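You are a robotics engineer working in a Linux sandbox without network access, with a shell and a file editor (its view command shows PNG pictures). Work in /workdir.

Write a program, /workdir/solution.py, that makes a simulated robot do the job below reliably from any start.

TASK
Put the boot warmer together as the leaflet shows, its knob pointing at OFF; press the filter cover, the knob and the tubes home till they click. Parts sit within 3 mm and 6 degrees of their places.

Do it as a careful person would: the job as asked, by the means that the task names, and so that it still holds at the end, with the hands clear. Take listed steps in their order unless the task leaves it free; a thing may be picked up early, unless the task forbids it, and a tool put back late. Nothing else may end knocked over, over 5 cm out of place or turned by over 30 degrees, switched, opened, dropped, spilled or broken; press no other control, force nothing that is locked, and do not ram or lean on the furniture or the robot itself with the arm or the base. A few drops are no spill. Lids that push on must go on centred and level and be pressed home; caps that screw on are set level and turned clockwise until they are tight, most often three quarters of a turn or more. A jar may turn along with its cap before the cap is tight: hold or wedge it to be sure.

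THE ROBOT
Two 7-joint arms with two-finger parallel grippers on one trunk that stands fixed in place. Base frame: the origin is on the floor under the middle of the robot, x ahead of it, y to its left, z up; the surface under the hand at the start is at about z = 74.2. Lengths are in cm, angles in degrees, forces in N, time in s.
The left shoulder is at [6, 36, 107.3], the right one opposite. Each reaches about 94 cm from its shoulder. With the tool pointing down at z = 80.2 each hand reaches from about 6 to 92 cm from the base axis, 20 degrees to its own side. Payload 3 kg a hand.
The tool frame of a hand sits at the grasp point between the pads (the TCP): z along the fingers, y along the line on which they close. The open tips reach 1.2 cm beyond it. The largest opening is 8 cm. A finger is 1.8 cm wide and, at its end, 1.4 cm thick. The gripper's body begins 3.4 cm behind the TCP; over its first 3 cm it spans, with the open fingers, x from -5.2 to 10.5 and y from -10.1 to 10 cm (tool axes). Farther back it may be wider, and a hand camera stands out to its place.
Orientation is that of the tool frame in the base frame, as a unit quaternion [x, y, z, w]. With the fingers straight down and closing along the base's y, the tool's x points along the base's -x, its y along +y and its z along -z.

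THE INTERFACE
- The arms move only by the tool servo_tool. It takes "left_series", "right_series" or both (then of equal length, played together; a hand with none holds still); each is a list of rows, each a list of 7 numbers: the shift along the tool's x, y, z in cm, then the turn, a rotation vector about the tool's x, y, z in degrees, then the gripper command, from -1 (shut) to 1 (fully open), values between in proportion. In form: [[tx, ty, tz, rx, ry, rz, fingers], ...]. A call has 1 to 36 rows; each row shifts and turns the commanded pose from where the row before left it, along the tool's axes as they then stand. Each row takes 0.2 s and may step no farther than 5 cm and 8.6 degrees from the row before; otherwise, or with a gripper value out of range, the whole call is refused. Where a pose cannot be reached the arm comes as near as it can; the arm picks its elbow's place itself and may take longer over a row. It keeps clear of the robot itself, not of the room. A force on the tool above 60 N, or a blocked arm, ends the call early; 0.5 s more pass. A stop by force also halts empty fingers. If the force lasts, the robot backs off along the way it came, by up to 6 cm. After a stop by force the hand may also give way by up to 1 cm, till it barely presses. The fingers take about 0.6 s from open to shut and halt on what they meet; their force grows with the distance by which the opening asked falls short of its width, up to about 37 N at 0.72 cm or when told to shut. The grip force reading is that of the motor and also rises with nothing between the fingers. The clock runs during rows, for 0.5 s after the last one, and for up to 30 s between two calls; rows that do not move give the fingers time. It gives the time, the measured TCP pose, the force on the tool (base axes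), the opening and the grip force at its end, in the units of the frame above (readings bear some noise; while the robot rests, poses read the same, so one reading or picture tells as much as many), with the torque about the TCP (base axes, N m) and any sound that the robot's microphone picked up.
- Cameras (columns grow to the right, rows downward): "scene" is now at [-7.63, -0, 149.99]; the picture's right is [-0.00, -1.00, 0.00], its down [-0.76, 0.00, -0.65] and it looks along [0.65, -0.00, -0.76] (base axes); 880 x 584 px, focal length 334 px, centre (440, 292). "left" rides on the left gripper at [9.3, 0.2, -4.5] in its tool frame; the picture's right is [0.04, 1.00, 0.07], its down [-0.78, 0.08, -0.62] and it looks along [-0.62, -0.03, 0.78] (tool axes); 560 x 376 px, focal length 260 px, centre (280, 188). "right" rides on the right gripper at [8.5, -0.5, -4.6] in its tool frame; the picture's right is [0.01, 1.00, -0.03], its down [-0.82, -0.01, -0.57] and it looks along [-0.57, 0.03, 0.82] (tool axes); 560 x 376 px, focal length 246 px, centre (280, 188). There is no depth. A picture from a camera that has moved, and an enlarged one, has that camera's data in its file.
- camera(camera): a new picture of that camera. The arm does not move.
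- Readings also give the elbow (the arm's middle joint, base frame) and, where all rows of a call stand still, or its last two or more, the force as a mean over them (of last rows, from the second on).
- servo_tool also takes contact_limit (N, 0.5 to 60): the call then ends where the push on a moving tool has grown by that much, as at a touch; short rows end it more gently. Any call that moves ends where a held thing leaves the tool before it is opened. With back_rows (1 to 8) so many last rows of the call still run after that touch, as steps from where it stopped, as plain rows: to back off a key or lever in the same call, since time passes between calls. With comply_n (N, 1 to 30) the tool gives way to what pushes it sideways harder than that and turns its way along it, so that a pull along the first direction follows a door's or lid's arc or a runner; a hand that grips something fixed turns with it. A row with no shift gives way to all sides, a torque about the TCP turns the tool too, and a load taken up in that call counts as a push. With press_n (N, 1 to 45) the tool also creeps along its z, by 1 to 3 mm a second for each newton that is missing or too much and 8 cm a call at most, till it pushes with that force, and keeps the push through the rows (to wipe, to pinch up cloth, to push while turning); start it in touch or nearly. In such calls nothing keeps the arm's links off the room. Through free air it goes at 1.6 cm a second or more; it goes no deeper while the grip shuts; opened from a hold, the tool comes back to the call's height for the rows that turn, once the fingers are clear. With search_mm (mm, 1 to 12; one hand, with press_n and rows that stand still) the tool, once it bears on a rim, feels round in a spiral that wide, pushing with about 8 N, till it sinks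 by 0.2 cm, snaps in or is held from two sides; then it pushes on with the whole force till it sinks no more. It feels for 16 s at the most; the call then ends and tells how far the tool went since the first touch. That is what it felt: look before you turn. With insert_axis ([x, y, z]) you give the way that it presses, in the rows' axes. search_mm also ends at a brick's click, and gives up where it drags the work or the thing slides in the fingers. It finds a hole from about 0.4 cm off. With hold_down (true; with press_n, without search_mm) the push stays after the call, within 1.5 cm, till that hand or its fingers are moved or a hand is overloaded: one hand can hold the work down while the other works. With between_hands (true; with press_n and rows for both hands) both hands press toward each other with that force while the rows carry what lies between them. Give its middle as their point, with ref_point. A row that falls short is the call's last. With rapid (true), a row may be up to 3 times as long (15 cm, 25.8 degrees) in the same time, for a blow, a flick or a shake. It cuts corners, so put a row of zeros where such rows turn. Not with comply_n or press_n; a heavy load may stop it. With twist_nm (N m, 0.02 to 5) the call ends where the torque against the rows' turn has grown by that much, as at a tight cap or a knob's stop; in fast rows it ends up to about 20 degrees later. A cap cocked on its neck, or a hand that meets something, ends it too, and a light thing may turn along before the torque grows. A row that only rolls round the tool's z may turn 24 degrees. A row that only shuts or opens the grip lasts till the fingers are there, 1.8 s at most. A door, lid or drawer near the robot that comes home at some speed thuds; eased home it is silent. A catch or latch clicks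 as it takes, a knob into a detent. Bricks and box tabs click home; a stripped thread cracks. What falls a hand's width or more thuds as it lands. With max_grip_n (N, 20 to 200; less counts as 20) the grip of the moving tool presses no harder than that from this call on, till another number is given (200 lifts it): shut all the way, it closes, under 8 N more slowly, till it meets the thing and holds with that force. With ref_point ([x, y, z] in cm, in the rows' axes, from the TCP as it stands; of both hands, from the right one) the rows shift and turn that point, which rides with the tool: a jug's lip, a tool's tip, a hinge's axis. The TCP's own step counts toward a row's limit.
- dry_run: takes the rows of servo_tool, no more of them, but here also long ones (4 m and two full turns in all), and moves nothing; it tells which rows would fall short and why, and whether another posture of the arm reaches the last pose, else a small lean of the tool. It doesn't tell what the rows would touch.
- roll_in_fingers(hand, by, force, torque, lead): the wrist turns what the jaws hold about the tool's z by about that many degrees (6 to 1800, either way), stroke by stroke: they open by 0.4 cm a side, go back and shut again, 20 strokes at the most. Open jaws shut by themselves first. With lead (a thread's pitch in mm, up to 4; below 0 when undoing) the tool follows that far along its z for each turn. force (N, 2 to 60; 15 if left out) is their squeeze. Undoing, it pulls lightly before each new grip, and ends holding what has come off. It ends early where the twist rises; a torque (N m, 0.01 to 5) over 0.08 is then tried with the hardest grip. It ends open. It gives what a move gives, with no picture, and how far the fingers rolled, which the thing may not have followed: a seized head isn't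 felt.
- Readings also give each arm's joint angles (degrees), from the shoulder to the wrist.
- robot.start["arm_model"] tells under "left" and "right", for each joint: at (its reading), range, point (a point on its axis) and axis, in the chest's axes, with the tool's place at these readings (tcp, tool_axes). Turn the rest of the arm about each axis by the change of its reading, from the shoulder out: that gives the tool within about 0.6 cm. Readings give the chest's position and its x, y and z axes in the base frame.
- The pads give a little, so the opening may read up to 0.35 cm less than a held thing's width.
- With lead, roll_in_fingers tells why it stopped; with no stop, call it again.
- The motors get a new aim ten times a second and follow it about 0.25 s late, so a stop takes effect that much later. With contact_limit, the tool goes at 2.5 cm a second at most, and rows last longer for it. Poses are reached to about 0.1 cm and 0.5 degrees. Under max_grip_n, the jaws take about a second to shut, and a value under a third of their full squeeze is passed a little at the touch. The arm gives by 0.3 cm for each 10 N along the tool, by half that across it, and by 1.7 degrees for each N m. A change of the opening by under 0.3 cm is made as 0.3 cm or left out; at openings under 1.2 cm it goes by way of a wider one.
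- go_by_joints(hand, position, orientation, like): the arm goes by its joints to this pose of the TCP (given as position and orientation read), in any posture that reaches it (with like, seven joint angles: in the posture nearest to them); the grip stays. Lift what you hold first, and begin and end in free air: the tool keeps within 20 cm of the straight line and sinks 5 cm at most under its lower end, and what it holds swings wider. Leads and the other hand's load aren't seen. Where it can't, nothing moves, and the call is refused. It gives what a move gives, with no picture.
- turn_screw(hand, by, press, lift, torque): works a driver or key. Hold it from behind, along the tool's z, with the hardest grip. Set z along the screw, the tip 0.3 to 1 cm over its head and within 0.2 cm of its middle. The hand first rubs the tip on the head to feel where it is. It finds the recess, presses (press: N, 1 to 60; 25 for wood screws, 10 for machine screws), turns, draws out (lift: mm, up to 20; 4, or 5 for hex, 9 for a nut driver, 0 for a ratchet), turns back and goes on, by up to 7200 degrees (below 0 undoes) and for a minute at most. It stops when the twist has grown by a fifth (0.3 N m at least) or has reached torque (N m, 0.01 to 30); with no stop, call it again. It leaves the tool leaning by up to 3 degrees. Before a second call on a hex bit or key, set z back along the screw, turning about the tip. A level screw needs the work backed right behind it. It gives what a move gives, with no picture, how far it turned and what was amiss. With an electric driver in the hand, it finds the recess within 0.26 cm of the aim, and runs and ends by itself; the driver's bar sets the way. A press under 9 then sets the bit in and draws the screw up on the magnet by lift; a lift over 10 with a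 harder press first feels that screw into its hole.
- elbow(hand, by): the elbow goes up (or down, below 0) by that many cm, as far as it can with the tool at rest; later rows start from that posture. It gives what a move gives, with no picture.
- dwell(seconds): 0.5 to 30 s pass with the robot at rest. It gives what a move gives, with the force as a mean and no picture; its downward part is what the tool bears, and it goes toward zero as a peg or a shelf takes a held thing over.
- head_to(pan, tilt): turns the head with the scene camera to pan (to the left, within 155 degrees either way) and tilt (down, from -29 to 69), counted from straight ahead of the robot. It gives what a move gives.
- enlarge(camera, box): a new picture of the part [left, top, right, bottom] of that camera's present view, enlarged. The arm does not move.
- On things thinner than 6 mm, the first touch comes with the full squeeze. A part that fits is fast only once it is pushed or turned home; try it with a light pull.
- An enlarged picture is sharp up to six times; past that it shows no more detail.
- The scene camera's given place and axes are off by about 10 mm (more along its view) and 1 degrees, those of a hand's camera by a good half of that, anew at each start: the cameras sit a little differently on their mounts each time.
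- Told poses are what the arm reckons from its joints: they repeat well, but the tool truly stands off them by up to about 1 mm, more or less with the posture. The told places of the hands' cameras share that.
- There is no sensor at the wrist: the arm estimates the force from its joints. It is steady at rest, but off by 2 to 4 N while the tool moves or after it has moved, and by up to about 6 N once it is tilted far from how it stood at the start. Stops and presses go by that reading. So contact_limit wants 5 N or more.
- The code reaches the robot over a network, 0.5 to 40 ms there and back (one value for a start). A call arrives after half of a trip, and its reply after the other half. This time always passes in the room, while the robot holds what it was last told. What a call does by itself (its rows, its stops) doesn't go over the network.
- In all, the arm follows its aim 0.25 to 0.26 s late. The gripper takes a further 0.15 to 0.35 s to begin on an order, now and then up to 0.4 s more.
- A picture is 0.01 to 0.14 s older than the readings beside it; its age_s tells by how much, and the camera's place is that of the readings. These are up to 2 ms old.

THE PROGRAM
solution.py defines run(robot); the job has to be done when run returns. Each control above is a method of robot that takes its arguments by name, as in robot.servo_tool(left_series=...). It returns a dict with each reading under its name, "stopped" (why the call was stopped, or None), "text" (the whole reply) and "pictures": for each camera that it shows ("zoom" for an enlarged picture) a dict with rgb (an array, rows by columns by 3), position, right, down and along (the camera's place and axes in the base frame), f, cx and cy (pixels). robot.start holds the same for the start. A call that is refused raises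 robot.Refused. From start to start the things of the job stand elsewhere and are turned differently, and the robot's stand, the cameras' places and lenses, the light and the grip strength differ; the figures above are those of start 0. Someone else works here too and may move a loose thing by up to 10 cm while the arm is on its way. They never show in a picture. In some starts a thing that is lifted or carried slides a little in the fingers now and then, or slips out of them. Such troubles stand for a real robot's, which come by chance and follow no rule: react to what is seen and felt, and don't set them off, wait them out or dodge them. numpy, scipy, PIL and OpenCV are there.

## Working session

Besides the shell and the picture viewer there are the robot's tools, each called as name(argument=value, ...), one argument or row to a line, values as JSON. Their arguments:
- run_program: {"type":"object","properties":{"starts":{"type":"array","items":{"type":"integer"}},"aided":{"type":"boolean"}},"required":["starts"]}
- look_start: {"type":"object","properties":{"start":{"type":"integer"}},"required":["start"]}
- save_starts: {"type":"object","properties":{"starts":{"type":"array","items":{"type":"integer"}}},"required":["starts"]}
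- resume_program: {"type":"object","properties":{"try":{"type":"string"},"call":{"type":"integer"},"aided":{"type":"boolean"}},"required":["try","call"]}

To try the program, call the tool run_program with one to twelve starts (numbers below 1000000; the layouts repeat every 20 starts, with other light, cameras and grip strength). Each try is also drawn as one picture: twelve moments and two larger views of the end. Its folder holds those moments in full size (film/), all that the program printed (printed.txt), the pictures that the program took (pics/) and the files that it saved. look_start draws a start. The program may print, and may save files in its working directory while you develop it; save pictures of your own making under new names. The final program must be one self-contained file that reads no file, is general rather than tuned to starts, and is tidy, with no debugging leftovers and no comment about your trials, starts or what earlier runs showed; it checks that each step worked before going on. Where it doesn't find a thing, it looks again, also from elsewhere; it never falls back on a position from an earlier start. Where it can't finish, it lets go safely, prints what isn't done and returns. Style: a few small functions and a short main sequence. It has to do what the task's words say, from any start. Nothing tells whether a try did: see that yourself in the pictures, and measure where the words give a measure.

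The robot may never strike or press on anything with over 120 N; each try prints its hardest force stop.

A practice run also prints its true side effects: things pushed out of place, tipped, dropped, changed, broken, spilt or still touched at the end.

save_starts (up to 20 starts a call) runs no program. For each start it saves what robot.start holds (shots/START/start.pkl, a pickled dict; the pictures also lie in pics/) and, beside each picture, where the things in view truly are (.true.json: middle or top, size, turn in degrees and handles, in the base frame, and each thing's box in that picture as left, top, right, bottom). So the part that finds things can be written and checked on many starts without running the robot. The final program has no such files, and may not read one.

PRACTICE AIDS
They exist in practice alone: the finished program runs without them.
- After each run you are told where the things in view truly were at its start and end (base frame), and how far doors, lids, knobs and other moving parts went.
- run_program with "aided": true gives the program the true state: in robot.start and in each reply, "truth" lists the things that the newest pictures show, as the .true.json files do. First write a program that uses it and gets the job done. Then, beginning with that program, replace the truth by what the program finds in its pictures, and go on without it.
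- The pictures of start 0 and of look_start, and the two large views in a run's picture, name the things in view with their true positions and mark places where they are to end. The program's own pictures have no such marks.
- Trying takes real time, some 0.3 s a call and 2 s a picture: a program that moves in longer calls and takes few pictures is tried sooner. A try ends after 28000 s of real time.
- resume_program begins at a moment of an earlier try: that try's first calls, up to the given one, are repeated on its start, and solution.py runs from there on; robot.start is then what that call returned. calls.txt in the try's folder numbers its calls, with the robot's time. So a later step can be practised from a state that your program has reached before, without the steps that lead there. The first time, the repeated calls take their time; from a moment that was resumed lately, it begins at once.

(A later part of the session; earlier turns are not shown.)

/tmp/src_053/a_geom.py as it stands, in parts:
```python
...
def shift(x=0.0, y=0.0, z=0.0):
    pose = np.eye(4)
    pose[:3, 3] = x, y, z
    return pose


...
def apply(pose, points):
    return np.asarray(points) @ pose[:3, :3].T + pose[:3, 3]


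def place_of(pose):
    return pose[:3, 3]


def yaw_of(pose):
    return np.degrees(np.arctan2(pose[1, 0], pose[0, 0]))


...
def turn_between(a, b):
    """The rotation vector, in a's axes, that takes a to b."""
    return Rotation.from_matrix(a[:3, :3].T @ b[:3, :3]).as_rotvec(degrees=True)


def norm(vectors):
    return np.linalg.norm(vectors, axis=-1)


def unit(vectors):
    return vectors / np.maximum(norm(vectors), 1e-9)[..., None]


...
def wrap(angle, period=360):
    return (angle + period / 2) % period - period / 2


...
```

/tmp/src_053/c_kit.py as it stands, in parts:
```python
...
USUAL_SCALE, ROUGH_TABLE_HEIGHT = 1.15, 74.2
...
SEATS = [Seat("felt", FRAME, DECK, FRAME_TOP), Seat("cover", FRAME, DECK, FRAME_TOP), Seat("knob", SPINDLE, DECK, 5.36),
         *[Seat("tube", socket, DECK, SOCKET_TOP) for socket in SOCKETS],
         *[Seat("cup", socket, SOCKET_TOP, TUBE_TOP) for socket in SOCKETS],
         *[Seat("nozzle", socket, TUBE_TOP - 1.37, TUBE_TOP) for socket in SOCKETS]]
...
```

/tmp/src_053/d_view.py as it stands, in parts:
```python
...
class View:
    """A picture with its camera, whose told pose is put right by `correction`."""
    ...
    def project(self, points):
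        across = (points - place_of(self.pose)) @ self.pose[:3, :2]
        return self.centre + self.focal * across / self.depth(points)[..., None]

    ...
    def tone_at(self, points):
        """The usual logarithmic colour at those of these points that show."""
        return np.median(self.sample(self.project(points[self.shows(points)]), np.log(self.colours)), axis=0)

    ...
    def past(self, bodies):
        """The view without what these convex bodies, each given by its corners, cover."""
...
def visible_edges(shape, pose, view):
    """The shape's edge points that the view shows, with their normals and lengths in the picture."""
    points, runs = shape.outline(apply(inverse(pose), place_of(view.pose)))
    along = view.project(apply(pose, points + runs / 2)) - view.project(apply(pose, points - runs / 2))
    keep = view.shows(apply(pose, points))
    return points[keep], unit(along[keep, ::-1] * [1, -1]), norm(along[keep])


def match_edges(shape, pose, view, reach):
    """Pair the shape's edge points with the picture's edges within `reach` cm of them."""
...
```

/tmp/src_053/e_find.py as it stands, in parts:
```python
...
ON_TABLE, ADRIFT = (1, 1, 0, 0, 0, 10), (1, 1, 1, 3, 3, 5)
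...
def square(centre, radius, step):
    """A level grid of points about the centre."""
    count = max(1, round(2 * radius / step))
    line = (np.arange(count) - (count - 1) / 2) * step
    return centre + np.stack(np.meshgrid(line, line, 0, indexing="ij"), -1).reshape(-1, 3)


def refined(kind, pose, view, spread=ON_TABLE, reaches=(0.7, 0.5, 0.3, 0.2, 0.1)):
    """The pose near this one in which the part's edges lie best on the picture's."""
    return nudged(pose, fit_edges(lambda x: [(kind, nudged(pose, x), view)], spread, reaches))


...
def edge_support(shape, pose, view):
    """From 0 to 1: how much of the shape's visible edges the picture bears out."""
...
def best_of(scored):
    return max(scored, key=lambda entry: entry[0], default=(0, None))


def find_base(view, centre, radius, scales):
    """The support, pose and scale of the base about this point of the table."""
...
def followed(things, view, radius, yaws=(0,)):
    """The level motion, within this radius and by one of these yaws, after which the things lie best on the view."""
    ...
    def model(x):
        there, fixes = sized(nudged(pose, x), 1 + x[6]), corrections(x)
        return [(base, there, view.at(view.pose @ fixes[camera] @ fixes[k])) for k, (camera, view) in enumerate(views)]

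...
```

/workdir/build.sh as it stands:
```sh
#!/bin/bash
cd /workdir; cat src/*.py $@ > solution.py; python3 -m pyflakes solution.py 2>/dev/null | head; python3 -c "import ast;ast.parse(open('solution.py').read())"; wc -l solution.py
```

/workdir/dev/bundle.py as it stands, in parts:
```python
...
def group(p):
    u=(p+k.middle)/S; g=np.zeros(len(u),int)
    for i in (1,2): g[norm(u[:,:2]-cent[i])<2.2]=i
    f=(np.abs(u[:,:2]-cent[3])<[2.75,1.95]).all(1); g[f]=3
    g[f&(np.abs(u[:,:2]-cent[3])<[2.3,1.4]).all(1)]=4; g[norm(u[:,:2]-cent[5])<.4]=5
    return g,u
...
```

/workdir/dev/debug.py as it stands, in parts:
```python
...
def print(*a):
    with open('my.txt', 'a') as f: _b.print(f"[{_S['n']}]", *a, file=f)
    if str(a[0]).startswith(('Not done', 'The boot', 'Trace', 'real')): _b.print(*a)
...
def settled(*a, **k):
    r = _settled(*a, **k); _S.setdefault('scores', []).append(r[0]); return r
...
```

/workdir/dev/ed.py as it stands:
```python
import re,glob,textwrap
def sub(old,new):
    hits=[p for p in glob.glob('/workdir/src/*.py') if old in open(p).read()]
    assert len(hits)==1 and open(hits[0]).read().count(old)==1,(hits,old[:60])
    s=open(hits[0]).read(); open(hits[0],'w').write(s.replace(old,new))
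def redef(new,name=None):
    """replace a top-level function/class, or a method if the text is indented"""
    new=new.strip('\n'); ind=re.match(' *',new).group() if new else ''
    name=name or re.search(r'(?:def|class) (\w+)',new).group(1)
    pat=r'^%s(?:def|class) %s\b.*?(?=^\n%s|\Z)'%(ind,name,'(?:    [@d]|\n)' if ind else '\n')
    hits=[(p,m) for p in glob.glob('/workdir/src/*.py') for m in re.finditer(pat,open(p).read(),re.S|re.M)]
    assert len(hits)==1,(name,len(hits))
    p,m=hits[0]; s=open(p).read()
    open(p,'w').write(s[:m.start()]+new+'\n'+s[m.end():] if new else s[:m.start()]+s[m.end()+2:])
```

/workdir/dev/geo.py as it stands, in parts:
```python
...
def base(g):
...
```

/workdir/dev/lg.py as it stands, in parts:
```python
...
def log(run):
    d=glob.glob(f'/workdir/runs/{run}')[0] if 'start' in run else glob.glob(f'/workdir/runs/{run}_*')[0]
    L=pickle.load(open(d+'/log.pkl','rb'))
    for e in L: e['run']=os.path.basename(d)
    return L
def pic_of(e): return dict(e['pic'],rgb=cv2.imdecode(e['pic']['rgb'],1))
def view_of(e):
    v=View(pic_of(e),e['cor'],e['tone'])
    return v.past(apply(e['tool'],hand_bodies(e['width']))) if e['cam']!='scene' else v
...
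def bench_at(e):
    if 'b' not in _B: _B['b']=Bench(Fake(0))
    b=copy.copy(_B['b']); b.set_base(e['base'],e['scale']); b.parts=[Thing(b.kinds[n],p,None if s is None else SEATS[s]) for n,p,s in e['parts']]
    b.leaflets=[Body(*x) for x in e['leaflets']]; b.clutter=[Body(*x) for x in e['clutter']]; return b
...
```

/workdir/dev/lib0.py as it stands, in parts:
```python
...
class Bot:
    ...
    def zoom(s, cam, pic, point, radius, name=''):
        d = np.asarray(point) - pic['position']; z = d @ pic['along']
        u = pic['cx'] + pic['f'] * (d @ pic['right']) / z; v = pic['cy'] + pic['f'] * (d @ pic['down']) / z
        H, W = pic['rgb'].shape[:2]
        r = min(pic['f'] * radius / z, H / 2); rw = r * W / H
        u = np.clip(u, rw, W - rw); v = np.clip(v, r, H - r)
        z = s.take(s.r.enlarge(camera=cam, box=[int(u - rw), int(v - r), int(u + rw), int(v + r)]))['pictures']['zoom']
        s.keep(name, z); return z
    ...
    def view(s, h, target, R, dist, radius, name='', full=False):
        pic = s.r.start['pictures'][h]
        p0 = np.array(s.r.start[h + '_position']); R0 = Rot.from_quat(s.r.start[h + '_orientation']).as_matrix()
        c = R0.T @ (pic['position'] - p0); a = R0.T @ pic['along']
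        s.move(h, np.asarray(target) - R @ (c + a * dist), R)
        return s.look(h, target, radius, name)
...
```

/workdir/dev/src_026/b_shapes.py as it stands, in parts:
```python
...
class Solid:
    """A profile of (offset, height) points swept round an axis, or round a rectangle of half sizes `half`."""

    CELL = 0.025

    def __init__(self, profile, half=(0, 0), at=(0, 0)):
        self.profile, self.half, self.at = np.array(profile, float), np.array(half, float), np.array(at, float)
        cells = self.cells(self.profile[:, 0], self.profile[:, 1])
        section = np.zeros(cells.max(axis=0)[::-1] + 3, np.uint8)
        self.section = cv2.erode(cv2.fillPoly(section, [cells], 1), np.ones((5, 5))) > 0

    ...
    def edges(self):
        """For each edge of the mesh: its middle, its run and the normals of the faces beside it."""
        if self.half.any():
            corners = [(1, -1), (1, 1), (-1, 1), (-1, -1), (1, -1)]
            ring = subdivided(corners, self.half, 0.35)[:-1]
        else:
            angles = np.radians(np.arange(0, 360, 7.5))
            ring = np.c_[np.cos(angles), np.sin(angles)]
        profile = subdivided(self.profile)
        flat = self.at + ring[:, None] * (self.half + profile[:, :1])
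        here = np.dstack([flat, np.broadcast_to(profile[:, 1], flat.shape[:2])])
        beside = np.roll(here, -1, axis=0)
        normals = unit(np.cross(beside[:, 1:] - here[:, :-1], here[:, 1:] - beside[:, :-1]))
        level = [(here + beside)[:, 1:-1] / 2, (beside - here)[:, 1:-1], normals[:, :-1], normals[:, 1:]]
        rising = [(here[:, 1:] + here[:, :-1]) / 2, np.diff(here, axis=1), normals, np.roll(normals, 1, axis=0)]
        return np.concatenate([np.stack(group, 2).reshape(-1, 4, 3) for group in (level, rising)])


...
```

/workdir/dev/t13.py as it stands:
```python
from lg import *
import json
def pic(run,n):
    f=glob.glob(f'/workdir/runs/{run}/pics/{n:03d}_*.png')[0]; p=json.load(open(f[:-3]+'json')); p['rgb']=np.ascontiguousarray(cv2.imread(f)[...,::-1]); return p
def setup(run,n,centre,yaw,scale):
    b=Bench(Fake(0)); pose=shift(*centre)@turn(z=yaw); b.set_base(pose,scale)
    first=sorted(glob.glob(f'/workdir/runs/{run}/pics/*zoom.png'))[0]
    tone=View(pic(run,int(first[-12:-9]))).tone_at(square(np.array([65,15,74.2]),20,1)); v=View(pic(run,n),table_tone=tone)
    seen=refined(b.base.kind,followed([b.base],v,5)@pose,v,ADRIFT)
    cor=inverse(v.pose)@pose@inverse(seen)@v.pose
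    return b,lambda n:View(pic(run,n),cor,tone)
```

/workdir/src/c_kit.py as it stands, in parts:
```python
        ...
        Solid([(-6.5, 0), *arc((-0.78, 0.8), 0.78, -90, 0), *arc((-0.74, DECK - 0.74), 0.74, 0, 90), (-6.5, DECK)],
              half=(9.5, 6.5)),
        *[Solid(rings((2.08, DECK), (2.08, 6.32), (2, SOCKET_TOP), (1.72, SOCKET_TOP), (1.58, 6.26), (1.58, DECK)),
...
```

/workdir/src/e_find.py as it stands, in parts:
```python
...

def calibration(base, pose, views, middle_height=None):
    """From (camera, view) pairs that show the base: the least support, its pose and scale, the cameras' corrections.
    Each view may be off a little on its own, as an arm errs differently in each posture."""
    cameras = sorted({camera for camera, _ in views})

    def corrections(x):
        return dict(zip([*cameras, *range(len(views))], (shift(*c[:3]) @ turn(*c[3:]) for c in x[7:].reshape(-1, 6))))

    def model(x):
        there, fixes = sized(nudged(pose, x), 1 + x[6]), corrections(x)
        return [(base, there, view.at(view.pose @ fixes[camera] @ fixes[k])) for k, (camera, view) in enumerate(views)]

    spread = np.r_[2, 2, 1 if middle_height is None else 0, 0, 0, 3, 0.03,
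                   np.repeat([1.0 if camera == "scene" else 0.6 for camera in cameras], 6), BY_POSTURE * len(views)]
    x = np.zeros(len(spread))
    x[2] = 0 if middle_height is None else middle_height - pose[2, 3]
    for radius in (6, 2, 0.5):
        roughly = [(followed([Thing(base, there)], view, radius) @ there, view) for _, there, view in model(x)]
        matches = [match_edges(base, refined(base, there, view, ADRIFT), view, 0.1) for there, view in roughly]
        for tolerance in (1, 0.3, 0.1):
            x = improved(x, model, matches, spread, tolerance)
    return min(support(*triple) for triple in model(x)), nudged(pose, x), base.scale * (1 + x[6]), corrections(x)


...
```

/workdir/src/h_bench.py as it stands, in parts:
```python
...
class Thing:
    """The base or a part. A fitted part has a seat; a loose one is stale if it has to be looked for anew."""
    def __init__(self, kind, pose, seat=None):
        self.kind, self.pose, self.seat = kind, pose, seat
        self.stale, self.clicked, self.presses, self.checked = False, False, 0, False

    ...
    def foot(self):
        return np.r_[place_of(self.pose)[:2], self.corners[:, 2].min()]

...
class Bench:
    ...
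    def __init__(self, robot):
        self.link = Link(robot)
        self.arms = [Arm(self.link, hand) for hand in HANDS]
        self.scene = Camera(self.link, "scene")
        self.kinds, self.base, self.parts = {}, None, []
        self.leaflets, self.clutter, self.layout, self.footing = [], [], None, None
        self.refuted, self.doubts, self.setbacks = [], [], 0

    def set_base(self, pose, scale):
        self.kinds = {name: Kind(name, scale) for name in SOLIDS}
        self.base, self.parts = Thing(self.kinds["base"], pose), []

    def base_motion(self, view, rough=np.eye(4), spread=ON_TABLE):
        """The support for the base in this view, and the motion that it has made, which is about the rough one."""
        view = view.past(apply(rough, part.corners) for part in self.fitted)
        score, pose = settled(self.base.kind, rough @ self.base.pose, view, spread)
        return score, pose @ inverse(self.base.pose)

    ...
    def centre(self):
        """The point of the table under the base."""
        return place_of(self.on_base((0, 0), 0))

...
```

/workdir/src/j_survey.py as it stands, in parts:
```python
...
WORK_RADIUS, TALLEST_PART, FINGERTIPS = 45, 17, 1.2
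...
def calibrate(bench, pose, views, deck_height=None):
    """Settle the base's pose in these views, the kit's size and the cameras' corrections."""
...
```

run_program(
  starts=[227,231,232,233,234,235],
  aided=true,
)

```text
start 227: the program ran to its end; ended at 630 s after 233 calls; force stops 0; side effects: none; picture: runs/058_start227/film.png
truly, at the start (base frame, cm): boot warmer base middle [67.6, 0.8, 77.8], turned -132.0 degrees; felt filter middle [46.0, 10.5, 75.1], turned 57.0 degrees; drip cup middle [48.0, -6.3, 75.0], turned 148.0 degrees; nozzle middle [54.3, 7.9, 77.7], turned -36.0 degrees; drip cup middle [67.1, -21.5, 75.0], turned -24.0 degrees; nozzle middle [60.7, -23.1, 77.7], turned 7.0 degrees; filter cover middle [65.6, 28.9, 75.3], turned 140.0 degrees; timer knob middle [76.2, -18.6, 75.1], turned -98.0 degrees; air tube middle [53.3, 28.4, 75.9], turned -92.0 degrees; air tube middle [49.7, -20.9, 75.9], turned 142.0 degrees; worn sole brush middle [66.0, 40.8, 76.3], turned -107.0 degrees; boot scraper middle [61.9, 60.7, 79.0], turned -102.0 degrees; thumb nut middle [71.5, 58.6, 77.7], turned -102.0 degrees
truly, at the end (base frame, cm): boot warmer base middle [67.6, 0.8, 77.8], turned -131.0 degrees; felt filter middle [67.8, 6.5, 80.1], turned 49.0 degrees; drip cup middle [66.3, -5.9, 82.1], turned 137.0 degrees; nozzle middle [66.3, -6.0, 95.6], turned -54.0 degrees; drip cup middle [74.2, 3.0, 82.1], turned 87.0 degrees; nozzle middle [74.1, 3.0, 95.6], turned 68.0 degrees; filter cover middle [67.7, 6.4, 80.3], turned 49.0 degrees; timer knob middle [61.5, -0.3, 80.1], turned -132.0 degrees; air tube middle [66.3, -6.0, 86.4], turned 94.0 degrees; air tube middle [74.1, 3.0, 86.4], turned -102.0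 degrees; thumb nut middle [52.4, 62.8, 77.7], turned -102.0 degrees; boot scraper middle [61.9, 60.7, 79.0], turned -102.0 degrees
truly, parts that move: light switch rocker turns from -7 (shut) to 7 (open) degrees: 7 at the start, 7 to 7 on the way, 7 at the end
The boot warmer is put together.
real 578 s, cpu 101

start 231: the program ran to its end; ended at 633 s after 247 calls; force stops 0; side effects: none; picture: runs/058_start231/film.png
truly, at the start (base frame, cm): boot warmer base middle [66.8, 5.0, 77.9], turned -165.0 degrees; felt filter middle [59.4, -25.5, 75.3], turned -159.0 degrees; drip cup middle [55.4, 18.6, 75.2], turned -115.0 degrees; nozzle middle [46.9, 13.9, 77.8], turned 34.0 degrees; drip cup middle [75.8, -11.0, 75.2], turned 9.0 degrees; nozzle middle [67.9, -29.9, 77.8], turned -136.0 degrees; filter cover middle [58.8, -8.8, 75.5], turned -9.0 degrees; timer knob middle [58.0, -33.4, 75.3], turned -2.0 degrees; air tube middle [72.8, 21.2, 76.1], turned 61.0 degrees; air tube middle [79.1, -26.4, 76.1], turned -174.0 degrees; worn sole brush middle [56.2, 30.1, 76.5], turned -76.0 degrees; thumb nut middle [43.1, 49.5, 77.8], turned -87.0 degrees; boot scraper middle [52.6, 50.1, 79.1], turned -87.0 degrees; new sole brush middle [52.6, 50.1, 77.2], turned -87.0 degrees; thumb nut middle [62.1, 50.6, 77.8], turned -87.0 degrees
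truly, at the end (base frame, cm): boot warmer base middle [67.0, 4.5, 77.9], turned -166.0 degrees; felt filter middle [70.3, 8.9, 80.2], turned -166.0 degrees; drip cup middle [62.2, -0.3, 82.2], turned -114.0 degrees; nozzle middle [73.5, 2.6, 95.4], turned -25.0 degrees; drip cup middle [73.6, 2.6, 82.2], turned -29.0 degrees; nozzle middle [62.2, -0.2, 95.4], turned -94.0 degrees; filter cover middle [70.3, 9.0, 80.4], turned 14.0 degrees; timer knob middle [61.5, 7.0, 80.2], turned -166.0 degrees; air tube middle [73.5, 2.6, 86.4], turned 89.0 degrees; air tube middle [62.2, -0.3, 86.4], turned -76.0 degrees; thumb nut middle [43.1, 49.5, 77.8], turned -87.0 degrees; boot scraper middle [52.6, 50.1, 79.1], turned -87.0 degrees; new sole brush middle [52.6, 50.1, 77.2], turned -87.0 degrees; thumb nut middle [62.1, 50.6, 77.8], turned -87.0 degrees
truly, parts that move: light switch rocker turns from -7 (shut) to 7 (open) degrees: 7 at the start, 7 to 7 on the way, 7 at the end
The boot warmer is put together.
real 549 s, cpu 74

start 232: the program ran to its end; ended at 598 s after 228 calls; force stops 0; side effects: none; picture: runs/058_start232/film.png
truly, at the start (base frame, cm): boot warmer base middle [65.4, 14.9, 77.5], turned -95.0 degrees; felt filter middle [46.0, 35.6, 74.9], turned -101.0 degrees; drip cup middle [63.4, -13.2, 74.8], turned 150.0 degrees; nozzle middle [55.9, 34.9, 77.5], turned -94.0 degrees; drip cup middle [50.6, -9.4, 74.8], turned -80.0 degrees; nozzle middle [63.9, -2.2, 77.5], turned -18.0 degrees; filter cover middle [81.8, -7.7, 75.1], turned 157.0 degrees; timer knob middle [72.0, 33.6, 74.9], turned -173.0 degrees; air tube middle [71.9, 39.6, 75.7], turned -82.0 degrees; air tube middle [83.3, 4.7, 75.7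], turned 169.0 degrees; worn sole brush middle [63.4, 50.4, 76.1], turned -87.0 degrees; thumb nut middle [46.5, 64.2, 77.4], turned -85.0 degrees
truly, at the end (base frame, cm): boot warmer base middle [65.4, 14.9, 77.5], turned -95.0 degrees; felt filter middle [62.3, 19.4, 79.8], turned -95.0 degrees; drip cup middle [68.1, 8.9, 81.8], turned 123.0 degrees; nozzle middle [69.3, 20.4, 95.0], turned -141.0 degrees; drip cup middle [69.3, 20.4, 81.8], turned -7.0 degrees; nozzle middle [68.2, 8.8, 95.0], turned -13.0 degrees; filter cover middle [62.2, 19.5, 80.0], turned 85.0 degrees; timer knob middle [61.2, 10.6, 79.8], turned -95.0 degrees; air tube middle [69.3, 20.4, 86.0], turned 69.0 degrees; air tube middle [68.2, 8.8, 86.0], turned -111.0 degrees; thumb nut middle [46.5, 64.2, 77.4], turned -85.0 degrees; boot scraper middle [56.1, 65.1, 78.7], turned -85.0 degrees; new sole brush middle [56.1, 65.1, 76.9], turned -85.0 degrees
truly, parts that move: light switch rocker turns from -7 (shut) to 7 (open) degrees: 7 at the start, 7 to 7 on the way, 7 at the end
The boot warmer is put together.
real 559 s, cpu 90

start 233: the program ran to its end; ended at 707 s after 270 calls; force stops 0; side effects: none; picture: runs/058_start233/film.png
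truly, at the start (base frame, cm): boot warmer base middle [62.7, 3.3, 77.6], turned -82.0 degrees; felt filter middle [57.5, 19.9, 74.9], turned 55.0 degrees; drip cup middle [44.8, 14.6, 74.9], turned -64.0 degrees; nozzle middle [60.3, 29.1, 77.6], turned -97.0 degrees; drip cup middle [50.0, -23.4, 74.9], turned -149.0 degrees; nozzle middle [74.8, 6.5, 77.6], turned 125.0 degrees; filter cover middle [47.4, -6.0, 75.2], turned -158.0 degrees; timer knob middle [53.7, -12.3, 74.9], turned -98.0 degrees; air tube middle [70.1, 27.4, 75.8], turned -171.0 degrees; air tube middle [66.4, -18.5, 75.8], turned 73.0 degrees; worn sole brush middle [50.4, 37.6, 76.2], turned -82.0 degrees; thumb nut middle [41.0, 53.4, 77.5], turned -63.0 degrees; boot scraper middle [49.8, 57.9, 78.9], turned -63.0 degrees; new sole brush middle [49.8, 57.9, 77.0], turned -63.0 degrees
truly, at the end (base frame, cm): boot warmer base middle [62.6, 3.5, 77.6], turned -82.0 degrees; felt filter middle [58.4, 7.3, 80.0], turned 98.0 degrees; drip cup middle [67.0, -1.9, 82.0], turned -70.0 degrees; nozzle middle [67.0, -1.9, 95.6], turned -104.0 degrees; drip cup middle [65.2, 10.0, 82.0], turned -121.0 degrees; nozzle middle [65.3, 9.9, 95.6], turned 44.0 degrees; filter cover middle [58.4, 7.3, 80.2], turned -82.0 degrees; timer knob middle [59.5, -1.9, 80.0], turned -82.0 degrees; air tube middle [65.2, 10.0, 86.4], turned 68.0 degrees; air tube middle [67.0, -1.9, 86.4], turned -81.0 degrees; thumb nut middle [41.0, 53.4, 77.5], turned -63.0 degrees; boot scraper middle [49.8, 57.9, 78.9], turned -63.0 degrees; new sole brush middle [49.8, 57.9, 77.0], turned -63.0 degrees; worn sole brush middle [50.4, 37.6, 76.2], turned -82.0 degrees; thumb nut middle [58.7, 62.4, 77.5], turned -63.0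 degrees
The boot warmer is put together.
real 625 s, cpu 92

start 234: the program ran to its end; ended at 672 s after 261 calls; force stops 0; side effects: none; picture: runs/058_start234/film.png
truly, at the start (base frame, cm): boot warmer base middle [64.3, 2.4, 78.1], turned -76.0 degrees; felt filter middle [58.6, 21.4, 75.3], turned -32.0 degrees; drip cup middle [45.8, -24.8, 75.3], turned -117.0 degrees; nozzle middle [49.1, 14.0, 78.1], turned 50.0 degrees; drip cup middle [43.4, -8.4, 75.3], turned 163.0 degrees; nozzle middle [64.1, -18.5, 78.1], turned -19.0 degrees; filter cover middle [55.8, -16.0, 75.6], turned -90.0 degrees; timer knob middle [68.9, 20.0, 75.3], turned 104.0 degrees; air tube middle [77.9, -1.6, 81.9], turned -18.0 degrees; air tube middle [77.1, -16.0, 76.2], turned 0.0 degrees; leaflet middle [92.1, 3.9, 87.7], turned -92.0 degrees; worn sole brush middle [56.8, 41.3, 76.6], turned -91.0 degrees
truly, at the end (base frame, cm): boot warmer base middle [64.3, 2.5, 78.1], turned -76.0 degrees; felt filter middle [59.5, 6.0, 80.5], turned -76.0 degrees; drip cup middle [69.2, -2.6, 82.7], turned -54.0 degrees; nozzle middle [66.3, 9.4, 96.6], turned -3.0 degrees; drip cup middle [66.2, 9.4, 82.7], turned -153.0 degrees; nozzle middle [69.3, -2.6, 96.6], turned 2.0 degrees; filter cover middle [59.5, 5.9, 80.8], turned 103.0 degrees; timer knob middle [61.6, -3.3, 80.6], turned -76.0 degrees; air tube middle [69.2, -2.6, 87.1], turned -2.0 degrees; air tube middle [66.2, 9.4, 87.1], turned 40.0 degrees; thumb nut middle [46.1, 59.6, 78.0], turned -85.0 degrees; boot scraper middle [56.2, 60.4, 79.4], turned -85.0 degrees; new sole brush middle [56.2, 60.4, 77.4], turned -85.0 degrees; worn sole brush middle [56.8, 41.3, 76.6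], turned -91.0 degrees
The boot warmer is put together.
real 594 s, cpu 89

start 235: the program ran to its end; ended at 789 s after 297 calls; force stops 0; side effects: none; picture: runs/058_start235/film.png
truly, at the start (base frame, cm): boot warmer base middle [48.0, -14.7, 78.0], turned -17.0 degrees; felt filter middle [30.5, 3.3, 75.0], turned -45.0 degrees; drip cup middle [48.5, 13.0, 75.0], turned 69.0 degrees; nozzle middle [44.4, 0.8, 77.9], turned 59.0 degrees; drip cup middle [39.9, -34.9, 75.0], turned -80.0 degrees; nozzle middle [33.4, -26.7, 77.9], turned -142.0 degrees; filter cover middle [29.2, -13.3, 75.3], turned 58.0 degrees; timer knob middle [25.4, -40.0, 75.0], turned 71.0 degrees; air tube middle [61.3, 9.0, 76.0], turned 130.0 degrees; air tube middle [46.7, -27.1, 82.0], turned 26.0 degrees; worn sole brush middle [52.7, 22.5, 76.2], turned -87.0 degrees; leaflet middle [79.1, -21.2, 88.3], turned -94.0 degrees; boot scraper middle [49.5, 39.6, 78.9], turned -97.0 degrees; thumb nut middle [59.2, 38.4, 77.5], turned -97.0 degrees; new sole brush middle [49.5, 39.6, 77.0], turned -97.0 degrees; thumb nut middle [39.7, 40.7, 77.5], turned -97.0 degrees
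truly, at the end (base frame, cm): boot warmer base middle [47.2, -14.8, 78.0], turned -17.0 degrees; felt filter middle [41.5, -17.1, 80.5], turned -17.0 degrees; drip cup middle [54.5, -13.0, 82.8], turned 69.0 degrees; nozzle middle [54.5, -13.1, 97.5], turned 59.0 degrees; drip cup middle [42.1, -9.2, 82.8], turned -130.0 degrees; nozzle middle [42.0, -9.2, 97.5], turned -54.0 degrees; filter cover middle [41.5, -17.2, 80.8], turned 163.0 degrees; timer knob middle [50.9, -20.4, 80.5], turned -17.0 degrees; air tube middle [54.5, -13.1, 87.5], turned 64.0 degrees; air tube middle [42.1, -9.2, 87.5], turned 47.0 degrees; thumb nut middle [39.7, 40.7, 77.5], turned -97.0 degrees; boot scraper middle [49.5, 39.6, 78.9], turned -97.0 degrees; new sole brush middle [49.5, 39.6, 77.0], turned -97.0 degrees
The boot warmer is put together.
real 699 s, cpu 96
```

```bash
cd /workdir && dev/sum.sh 058; for d in runs/058_*; do echo $d $(grep -E "inplace" $d/my.txt | tr '\n' ' '); grep " track" $d/my.txt | sed 's/.*track //;s/ err.*//' | tr '\n' ' '; echo; done; grep -E "calibrate| track" runs/058_start227/my.txt | cut -c1-170
```

```text
== 058_start227
<47 bad [tube err [0.73 0.11 0.11]]> 48:felL30 ok 67:covL0 srch  ok 96:knoR0 srch  ok 121:tubL45 ok 142:tubR45 !162 the base is not to be seen. ok 163:cupL0 !179 the base is not to be seen. ok 180:cupR15 !196 the base is not to be seen. ok 197:nozR0 !212 the base is not to be seen. ok 213:nozR0 <231 bad [felt err [ 0.43 -0.36  0.03], cover err [ 0.53 -0.26  0.06], knob err [ 0.56 -0.32  0> ok 232 The boot warmer is put together. 233 VERDICT [] clicks 4 233 real 578 s, cpu 101
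== 058_start231
49:felR0 ok 68:covL15 srch ok 90:knoR0 srch  ok 116:tubR45 ok 138:tubL15 srch  ok 171:cupR0 ok 188:cupR15 ok 210:nozR0 ok 225:nozR0 srch ok 246 The boot warmer is put together. 247 VERDICT [] clicks 4 247 real 549 s, cpu 74
== 058_start232
47:nozL0>away 59:felL0 ok 78:covR15 ok 99:knoL0 ok 115:tubR47 ok 136:tubL17 ok 159:cupL0 ok 177:cupR0 ok 196:nozL0 ok 211:nozL0 ok 227 The boot warmer is put together. 228 VERDICT [] clicks 4 228 real 559 s, cpu 90
== 058_start233
<38 bad [base err [0.   0.02 0.5 ]]> 48:felR0 ok 69:covR0  ok 97:knoL0 srch  ok 123:nozL0>away 138:tubR30  ok 169:tubL15 srch  ok 202:cupR0 ok 218:cupL0 ok 234:nozL0 ok 251:nozL0 ok 269 The boot warmer is put together. 270 VERDICT [] clicks 4 270 real 625 s, cpu 92
== 058_start234
47:felL0 ok 66:covL15 ok 86:knoL15 srch  ok 113:PUSH tube [-2.98  0.32  0.  ] 125:tubR0  ok 155:tubR45  ok 190:cupL0 ok 207:cupL0 ok 226:nozR0 ok 242:nozR0 ok 260 The boot warmer is put together. 261 VERDICT [] clicks 4 261 real 594 s, cpu 89
== 058_start235
<39 missing [knob]> 58:felL0 ok 82:PUSH cover [-1.6  -2.54 -0.  ] 91:covL7 srch !107 the cover does not go in. !108 the cover has to be taken anew. <115 bad [cover err [ 0.93 -0.02  0.06]]> 115:covL15 ok 135:knoR45>away 147:knoR15 ok 163:tubL0 ok 181:tubL30 ok 202:cupR15 (209 servo_tool r {} stopped in row 5 (right hand): the held thing left the tool []) 221:cupR15 srch ok 242:cupL15 ok 261:nozL0 ok 278:nozL0 ok 296 The boot warmer is put together. 297 VERDICT [] clicks 4 297 real 699 s, cpu 96
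runs/058_start227 [131] inplace True s0.66 [153] inplace True s0.66
[0.75 0.75] [0.74 0.74] [0.67 0.67] [0.67 0.67] [0.65 0.66] [0.64 0.63] [0.64 0.63] [0.63 0.62] [0.63 0.62] [0.57 0.57] [0.48 0.48] [0.47 0.47] [0.44 0.44] [0.42 0.42] [0.4  0.58 0.57] 
runs/058_start231 [148] inplace True s0.74
[0.68 0.68] [0.68 0.68] [0.7 0.7] [0.69 0.69] [0.79] [0.77 0.72] [0.77] [0.77] [0.82 0.73] [0.86 0.67] [0.84] [0.84] [0.86] [0.86] [0.82 0.68] 
runs/058_start232 [147] inplace True s0.67
[0.77] [0.78] [0.78] [0.78] [0.78] [0.78] [0.77] [0.78] [0.74 0.74] [0.74 0.74 0.63] [0.77 0.64] [0.8  0.65] [0.81] [0.82] 
runs/058_start233 [149] inplace True s0.75 [179] inplace True s0.76
[0.79] [0.79] [0.79] [0.79] [0.81] [0.81] [0.8  0.75] [0.8] [0.8] [0.81] [0.81] [0.81] [0.82 0.61] [0.84] [0.86] [0.88] [0.88] [0.89] 
runs/058_start234 [168] inplace True s0.74
[0.75] [0.76] [0.76] [0.76] [0.76] [0.76] [0.75] [0.76] [0.76] [0.76] [0.76] [0.81 0.69] [0.8  0.68] [0.81 0.62] [0.85] [0.85] [0.84] 
runs/058_start235 [191] inplace True s0.81
[0.82] [0.83] [0.83] [0.83] [0.81] [0.82] [0.81 0.76] [0.83] [0.83] [0.83] [0.84] [0.85] [0.85] [0.87] [0.9] [0.9] [0.9] 
[34] calibrate None scale 1.109 [67.71  0.83 77.76] err [ 0.11  0.03 -0.04] tilt 0.0/0 yaw 0.6 [(1.109, [74.2, 81.3])] table 74.21
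[35]  track [0.75 0.75] err [ 0.11  0.03 -0.04] tilt 0.0/0 yaw 0.6
[45]  track [0.74 0.74] err [ 0.11  0.03 -0.04] tilt 0.0/0 yaw 0.6
[45] calibrate 79.27 scale 1.109 [67.71  0.83 77.83] err [0.11 0.03 0.03] tilt 0.0/0 yaw 0.6 [(1.109, [74.2, 81.3])] table 74.28
[46]  track [0.67 0.67] err [0.11 0.03 0.03] tilt 0.0/0 yaw 0.6
[48]  track [0.67 0.67] err [0.11 0.03 0.03] tilt 0.0/0 yaw 0.6
[66]  track [0.65 0.66] err [0.11 0.03 0.03] tilt 0.0/0 yaw 0.6
[85]  track [0.64 0.63] err [0.11 0.03 0.03] tilt 0.0/0 yaw 0.6
[95]  track [0.64 0.63] err [0.11 0.03 0.03] tilt 0.0/0 yaw 0.6
[112]  track [0.63 0.62] err [0.11 0.03 0.03] tilt 0.0/0 yaw -0.4
[120]  track [0.63 0.62] err [0.11 0.03 0.03] tilt 0.0/0 yaw -0.4
[141]  track [0.57 0.57] err [0.11 0.03 0.03] tilt 0.0/0 yaw -0.4
[162]  track [0.48 0.48] err [0.11 0.03 0.03] tilt 0.0/0 yaw -0.4
[179]  track [0.47 0.47] err [0.11 0.03 0.03] tilt 0.0/0 yaw -0.4
[196]  track [0.44 0.44] err [0.11 0.03 0.03] tilt 0.0/0 yaw -0.4
[212]  track [0.42 0.42] err [0.11 0.03 0.03] tilt 0.0/0 yaw -0.4
[231]  track [0.4  0.58 0.57] err [ 0.5  -0.33  0.03] tilt 0.0/0 yaw -0.3
```

```bash
cd /workdir && ./build.sh >/dev/null && cd dev && python3 - <<'EOF'
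from t13 import *
L=log('058_start227'); ims=[]
for n in (45,48,196):
    e=[e for e in L if e['n']==n and e['tag']=='round'][0]; b=bench_at(e); v=view_of(e).past(p.corners for p in b.fitted)
    s,m=b.base_motion(v); q=m@b.base.pose
    pts,_,_=visible_edges(b.base.kind,q,v); px=v.project(apply(q,pts)); x0,y0=(px.min(0)-12).astype(int); k=3
    im=cv2.resize(cv2.convertScaleAbs(pic_of(e)['rgb'][y0:y0+180,x0:x0+230,::-1],alpha=1.9),None,fx=k,fy=k,interpolation=cv2.INTER_CUBIC)
    for p in px: cv2.circle(im,tuple(((p-[x0,y0]+.5)*k).astype(int).tolist()),1,(0,255,255),-1)
    if n!=45: ims.append(im)
    print(n,round(s,2),place_of(e['cor']),turn_between(np.eye(4),e['cor']),[(round(a,2),place_of(c)-place_of(b.base.pose)) for a,c in [settled(b.base.kind,shift(*d)@b.base.pose,v,ADRIFT) for d in ((0,0,0),(-1,0,1),(1,0,-1))]])
cv2.imwrite('/tmp/v.png',np.hstack(ims))
import re
for d in sorted(glob.glob('/workdir/runs/048_*')+glob.glob('/workdir/runs/05[35]_*')):
    R=[e for e in log(os.path.basename(d)) if e['tag']=='round']; o=[]
    for e in (R[3],R[-1]):
        b=bench_at(e); o.append(round(b.base_motion(view_of(e))[0],2))
    print(d[-3:],*o,end=' | ')
EOF
```

```text
45 0.74 [-0.35  0.02 -1.86] [-0.44 -0.67  0.44] [(np.float64(0.76), array([ 0.76, -0.01, -0.67])), (np.float64(0.76), array([ 0.74, -0.01, -0.66])), (np.float64(0.76), array([ 0.77, -0.01, -0.68]))]
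48 0.67 [1.02 0.41 0.13] [-0.07 -1.4   0.56] [(np.float64(0.76), array([ 2.27,  0.02, -1.94])), (np.float64(0.67), array([-0.46, -0.02,  0.4 ])), (np.float64(0.76), array([ 2.29,  0.02, -1.96]))]
196 0.44 [1.02 0.41 0.13] [-0.07 -1.4   0.56] [(np.float64(0.54), array([-1.46,  0.09,  1.22])), (np.float64(0.54), array([-1.87,  0.07,  1.66])), (np.float64(0.81), array([ 2.25, -0.01, -1.86]))]
166 0.77 0.71 | 180 0.75 0.9 | 181 0.78 0.89 | 182 0.76 0.8 | 183 0.78 0.86 | 184 0.72 0.83 | 185 0.8 0.9 | 186 0.79 0.86 | 187 0.78 0.84 | 188 0.78 0.86 | 189 0.79 0.68 | 190 0.8 0.84 | 191 0.71 0.85 | 192 0.78 0.79 | 193 0.75 0.79 | 194 0.78 0.86 | 195 0.83 0.9 | 196 0.8 0.9 | 197 0.81 0.89 | 198 0.83 0.91 | 199 0.8 0.86 | 203 0.77 0.74 | 206 0.75 0.7 | 208 0.77 0.9 | 222 0.78 0.86 | 225 0.75 0.9 | 229 0.76 0.65 | 
```

View /tmp/v.png

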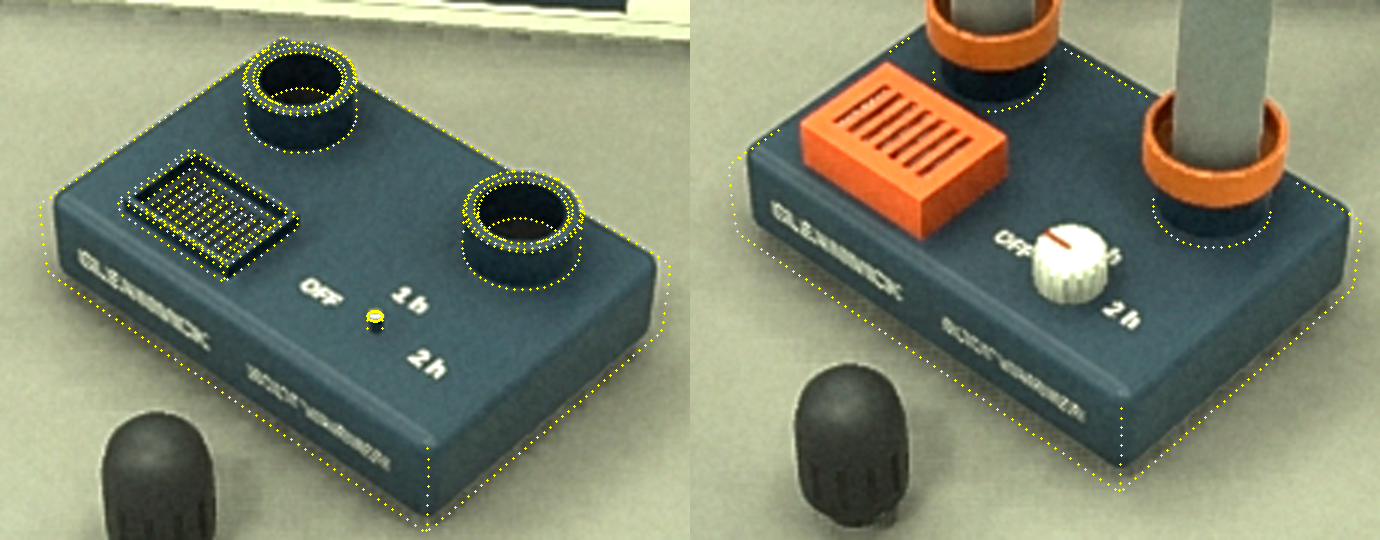

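```bash
cd /workdir/dev && cat > t14.py <<'EOF'
# recalibrate from a run's own pictures
from t13 import *
import re,time
runs=sorted(os.path.basename(d) for p in ('058_*','055_*','053_start20*','048_start189','048_start166','053_start191','053_start192') for d in glob.glob('/workdir/runs/'+p))[int(sys.argv[1])::2]
for run in runs:
    d='/workdir/runs/'+run; L=log(run); R=[e for e in L if e['tag']=='round']; tones={x['cam']:x['tone'] for x in L}
    cal=[l for l in open(d+'/my.txt') if 'calibrate' in l]; n0=int(cal[0][1:3]); h=cal[1].split()[2]; h=None if h=='None' else float(h)
    cams=[l.split()[-1] for l in open(d+'/mycalls.txt') if 'enlarge' in l and int(re.match(r'\[(\d+)',l).group(1))<=n0]
    ns=[int(f[-12:-9]) for f in sorted(glob.glob(d+'/pics/*zoom.png'))]
    V=[(c,View(pic(run,n),table_tone=tones.get(c,View(pic(run,n)).tone_at(square(place_of(R[0]['base']),22,1))))) for c,n in zip(cams,ns)]
    t=time.process_time(); b=bench_at(R[0]); s,pose,scale=find_base(V[0][1],np.array([60,0,74.2]),WORK_RADIUS,USUAL_SCALE*np.array([.93,1,1.07])); b.set_base(pose,scale)
    calibrate(b,pose,V[1:]); z0=b.centre[2]; calibrate(b,b.base.pose,V[1:],h); t=time.process_time()-t
    T=[x for x in R[0]['truth'] if x['name']=='boot warmer base'][0]; sc=[]
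    err=place_of(b.base.pose)-T['centre']; ds=b.base.kind.scale-sum(T['size'][:2])/32
    for e in (R[0],R[-1]):
        c=bench_at(e); c.set_base(e['base'],b.base.kind.scale); c.parts=[Thing(c.kinds[n],p,SEATS[k]) for n,p,k in e['parts'] if k is not None]
        v=View(pic_of(e),b.scene.correction,e['tone']); x,m=c.base_motion(v); T2=[x for x in e['truth'] if x['name']=='boot warmer base'][0]
        sc.append(f"{x:.2f}/{norm((place_of(m@c.base.pose)-T2['centre'])[:2]):.2f}")
    print(run[-3:],f'find {s:.2f}',err,f"ds {ds:.3f} yaw {wrap(yaw_of(b.base.pose)-T['yaw']):.1f} z0 {z0-T['foot_top_z'][0]:.2f}",*sc,f'{t:.0f}s',flush=True)
EOF
cat > par.sh <<'EOF'
#!/bin/bash
export OMP_NUM_THREADS=1 OPENBLAS_NUM_THREADS=1; (timeout 280 python3 $1 0 > /tmp/a0 2>&1 &  timeout 280 python3 $1 1 > /tmp/a1 2>&1; wait); sort /tmp/a0 /tmp/a1
EOF
chmod +x par.sh; ./par.sh t14.py; cp -r ../src /tmp/src_058; python3 - <<'EOF'
from ed import *
sub('''    """A profile of (offset, height) points swept round an axis, or round a rectangle of half sizes `half`."""''',
'''    """A profile of (offset, height) points swept round an axis, or round a rectangle of half sizes `half`
    whose corners are rounded with the radius `corner`."""''')
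sub('''    def __init__(self, profile, half=(0, 0), at=(0, 0)):
        self.profile, self.half, self.at = np.array(profile, float), np.array(half, float), np.array(at, float)
''','''    def __init__(self, profile, half=(0, 0), at=(0, 0), corner=0):
        self.profile, self.half, self.at = np.array(profile, float), np.array(half, float), np.array(at, float)
        self.corner = corner
''')
sub('''        flat = self.at + ring[:, None] * (self.half + profile[:, :1])
        here = np.dstack([flat, np.broadcast_to''','''        flat = ring[:, None] * (self.half + profile[:, :1])
        if self.corner:
            outer = np.sign(flat) * np.maximum(np.abs(flat) - self.half + self.corner, 0)
            flat += unit(outer) * np.abs(outer).max(axis=2, keepdims=True) - outer
        here = np.dstack([self.at + flat, np.broadcast_to''')
sub("half=(9.5, 6.5)),","half=(9.5, 6.5), corner=0.78),")
EOF
cd ..; ./build.sh; cd dev; ./par.sh t14.py
```

```text
166 find 0.78 [ 0.12 -0.01  0.11] ds -0.005 yaw -0.3 z0 -0.13 0.77/0.36 0.71/0.13 17s
189 find 0.78 [-0.03  0.02  0.07] ds -0.004 yaw 0.0 z0 0.01 0.80/0.02 0.68/0.07 16s
191 find 0.68 [-0.   -0.06  0.1 ] ds -0.008 yaw -0.5 z0 0.09 0.71/0.05 0.85/0.12 17s
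192 find 0.79 [ 0.03 -0.05  0.11] ds -0.003 yaw -0.3 z0 0.06 0.78/0.12 0.79/0.26 18s
203 find 0.75 [0.04 0.05 0.05] ds -0.004 yaw 0.3 z0 0.03 0.76/0.07 0.74/0.04 16s
206 find 0.75 [ 0.04 -0.04  0.17] ds -0.005 yaw -0.3 z0 0.14 0.74/0.06 0.70/0.32 18s
208 find 0.79 [-0.07  0.17 -0.1 ] ds -0.003 yaw 0.5 z0 -0.07 0.77/0.20 0.90/0.21 18s
222 find 0.80 [ 0.07 -0.01  0.1 ] ds -0.002 yaw 0.3 z0 -0.14 0.79/0.27 0.86/0.28 17s
225 find 0.78 [ 0.01 -0.06  0.08] ds -0.002 yaw 0.3 z0 0.03 0.79/0.14 0.90/0.12 18s
227 find 0.75 [0.11 0.03 0.03] ds -0.000 yaw 0.6 z0 0.01 0.68/0.20 0.57/0.59 19s
229 find 0.78 [-0.02 -0.02  0.03] ds -0.004 yaw -0.1 z0 -0.11 0.78/0.07 0.65/0.08 17s
231 find 0.66 [-0.02 -0.03  0.15] ds -0.009 yaw -0.5 z0 0.01 0.71/0.16 0.86/0.16 16s
232 find 0.76 [-0.03  0.1   0.04] ds -0.002 yaw -0.2 z0 0.05 0.77/0.09 0.82/0.23 18s
233 find 0.81 [0.   0.02 0.14] ds -0.002 yaw 0.3 z0 0.53 0.77/0.39 0.89/0.22 17s
234 find 0.79 [0.   0.11 0.07] ds -0.008 yaw 0.0 z0 0.05 0.75/0.11 0.84/0.25 17s
235 find 0.80 [ 0.01 -0.06  0.04] ds -0.004 yaw 0.3 z0 -0.16 0.83/0.21 0.90/0.06 17s
2092 solution.py
166 find 0.78 [ 0.12 -0.02  0.11] ds -0.004 yaw -0.3 z0 -0.13 0.77/0.35 0.71/0.10 17s
189 find 0.79 [-0.05  0.02  0.07] ds -0.002 yaw 0.1 z0 0.08 0.80/0.04 0.70/0.04 14s
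191 find 0.68 [-0.01 -0.07  0.1 ] ds -0.008 yaw -0.5 z0 0.07 0.71/0.06 0.88/0.14 18s
192 find 0.80 [ 0.03 -0.05  0.11] ds -0.002 yaw -0.3 z0 0.05 0.79/0.11 0.80/0.25 18s
203 find 0.78 [0.04 0.05 0.04] ds -0.003 yaw 0.3 z0 0.01 0.78/0.07 0.78/0.03 17s
206 find 0.76 [ 0.03 -0.03  0.17] ds -0.005 yaw -0.3 z0 0.10 0.76/0.04 0.75/0.31 18s
208 find 0.79 [-0.08  0.17 -0.1 ] ds -0.002 yaw 0.5 z0 -0.08 0.78/0.20 0.94/0.20 18s
222 find 0.80 [ 0.06 -0.02  0.1 ] ds -0.001 yaw 0.3 z0 -0.17 0.80/0.26 0.90/0.26 18s
225 find 0.79 [-0.01 -0.07  0.08] ds -0.001 yaw 0.2 z0 0.05 0.79/0.13 0.94/0.10 17s
227 find 0.63 [0.11 0.03 0.03] ds 0.000 yaw 0.6 z0 0.00 0.72/0.20 0.64/0.58 17s
229 find 0.79 [ 0.02 -0.04  0.03] ds -0.002 yaw 0.1 z0 -0.12 0.79/0.11 0.70/0.39 16s
231 find 0.66 [0.01 0.01 0.15] ds -0.007 yaw -0.6 z0 0.11 0.72/0.20 0.90/0.13 15s
232 find 0.77 [-0.03  0.07  0.04] ds -0.000 yaw -0.2 z0 0.05 0.78/0.07 0.85/0.23 17s
233 find 0.81 [-0.    0.02  0.14] ds -0.001 yaw 0.3 z0 0.47 0.78/0.39 0.93/0.21 17s
234 find 0.80 [0.   0.1  0.07] ds -0.007 yaw 0.0 z0 0.04 0.76/0.11 0.87/0.24 17s
235 find 0.78 [ 0.01 -0.06  0.04] ds -0.004 yaw 0.3 z0 -0.14 0.83/0.20 0.96/0.06 16s
```

```bash
cd /workdir/dev && python3 - <<'EOF'
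from ed import *
sub('''        roughly = [(followed([Thing(base, there)], view, radius) @ there, view) for _, there, view in model(x)]
        matches = [match_edges(base, refined(base, there, view, ADRIFT), view, 0.1) for there, view in roughly]
''','''        matches = [match_edges(base, lined_up(base, there, view, radius), view, 0.1) for _, there, view in model(x)]
''')
sub('''def calibration(base, pose''','''def lined_up(kind, pose, view, radius):
    """The pose within this radius, at any height and range, in which the thing lies best on the view.
    Fits that begin farther off, and so smaller, do not take the rim of its shadow for its foot."""
    pose = followed([Thing(kind, pose)], view, radius) @ pose
    sight = place_of(pose) - place_of(view.pose)
    fits = [refined(kind, shift(*share * sight) @ pose, view, ADRIFT) for share in (0, 0.04)]
    return best_of((edge_support(kind, fit, view), fit) for fit in fits)[1]


def calibration(base, pose''')
sub("""    Fits that begin farther off, and so smaller, do not take the rim of its shadow for its foot.""","""    A fit that begins farther off, and so smaller, does not take the rim of its shadow for its foot.""")
sub("    return best_of((edge_support(kind, fit, view), fit) for fit in fits)[1]","    return max(fits, key=lambda there: edge_support(kind, there, view))")
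EOF
cd ..; ./build.sh; cd dev; ./par.sh t14.py
```

```text
2100 solution.py
166 find 0.78 [ 0.11 -0.01  0.11] ds -0.004 yaw -0.3 z0 -0.14 0.77/0.34 0.71/0.10 22s
189 find 0.79 [-0.05  0.04  0.07] ds -0.005 yaw -0.0 z0 -0.02 0.81/0.05 0.70/0.05 21s
191 find 0.68 [-0.02 -0.06  0.1 ] ds -0.008 yaw -0.4 z0 0.06 0.71/0.05 0.88/0.13 23s
192 find 0.80 [ 0.03 -0.05  0.11] ds -0.002 yaw -0.3 z0 0.05 0.79/0.11 0.80/0.25 24s
203 find 0.78 [0.04 0.05 0.04] ds -0.003 yaw 0.3 z0 0.01 0.77/0.07 0.78/0.03 23s
206 find 0.76 [ 0.04 -0.02  0.17] ds -0.005 yaw -0.3 z0 0.10 0.76/0.04 0.75/0.31 24s
208 find 0.79 [-0.08  0.17 -0.1 ] ds -0.002 yaw 0.5 z0 -0.08 0.78/0.20 0.94/0.20 24s
222 find 0.80 [ 0.06 -0.02  0.1 ] ds -0.001 yaw 0.3 z0 -0.17 0.80/0.26 0.90/0.26 24s
225 find 0.79 [-0.01 -0.07  0.08] ds -0.001 yaw 0.2 z0 0.05 0.79/0.14 0.94/0.10 23s
227 find 0.63 [0.11 0.03 0.03] ds 0.000 yaw 0.6 z0 0.00 0.78/0.18 0.87/0.31 26s
229 find 0.79 [-0.04 -0.01  0.03] ds -0.002 yaw -0.1 z0 -0.09 0.79/0.05 0.68/0.05 23s
231 find 0.66 [ 0.01 -0.03  0.15] ds -0.011 yaw -0.6 z0 0.16 0.72/0.19 0.90/0.13 23s
232 find 0.77 [-0.02  0.08  0.04] ds -0.002 yaw -0.2 z0 0.05 0.78/0.08 0.85/0.24 25s
233 find 0.81 [-0.    0.02  0.14] ds -0.001 yaw 0.3 z0 0.49 0.78/0.39 0.93/0.21 25s
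234 find 0.80 [0.   0.1  0.07] ds -0.007 yaw 0.0 z0 0.04 0.76/0.11 0.87/0.24 25s
235 find 0.78 [ 0.01 -0.06  0.04] ds -0.003 yaw 0.3 z0 -0.14 0.84/0.21 0.96/0.05 25s
```

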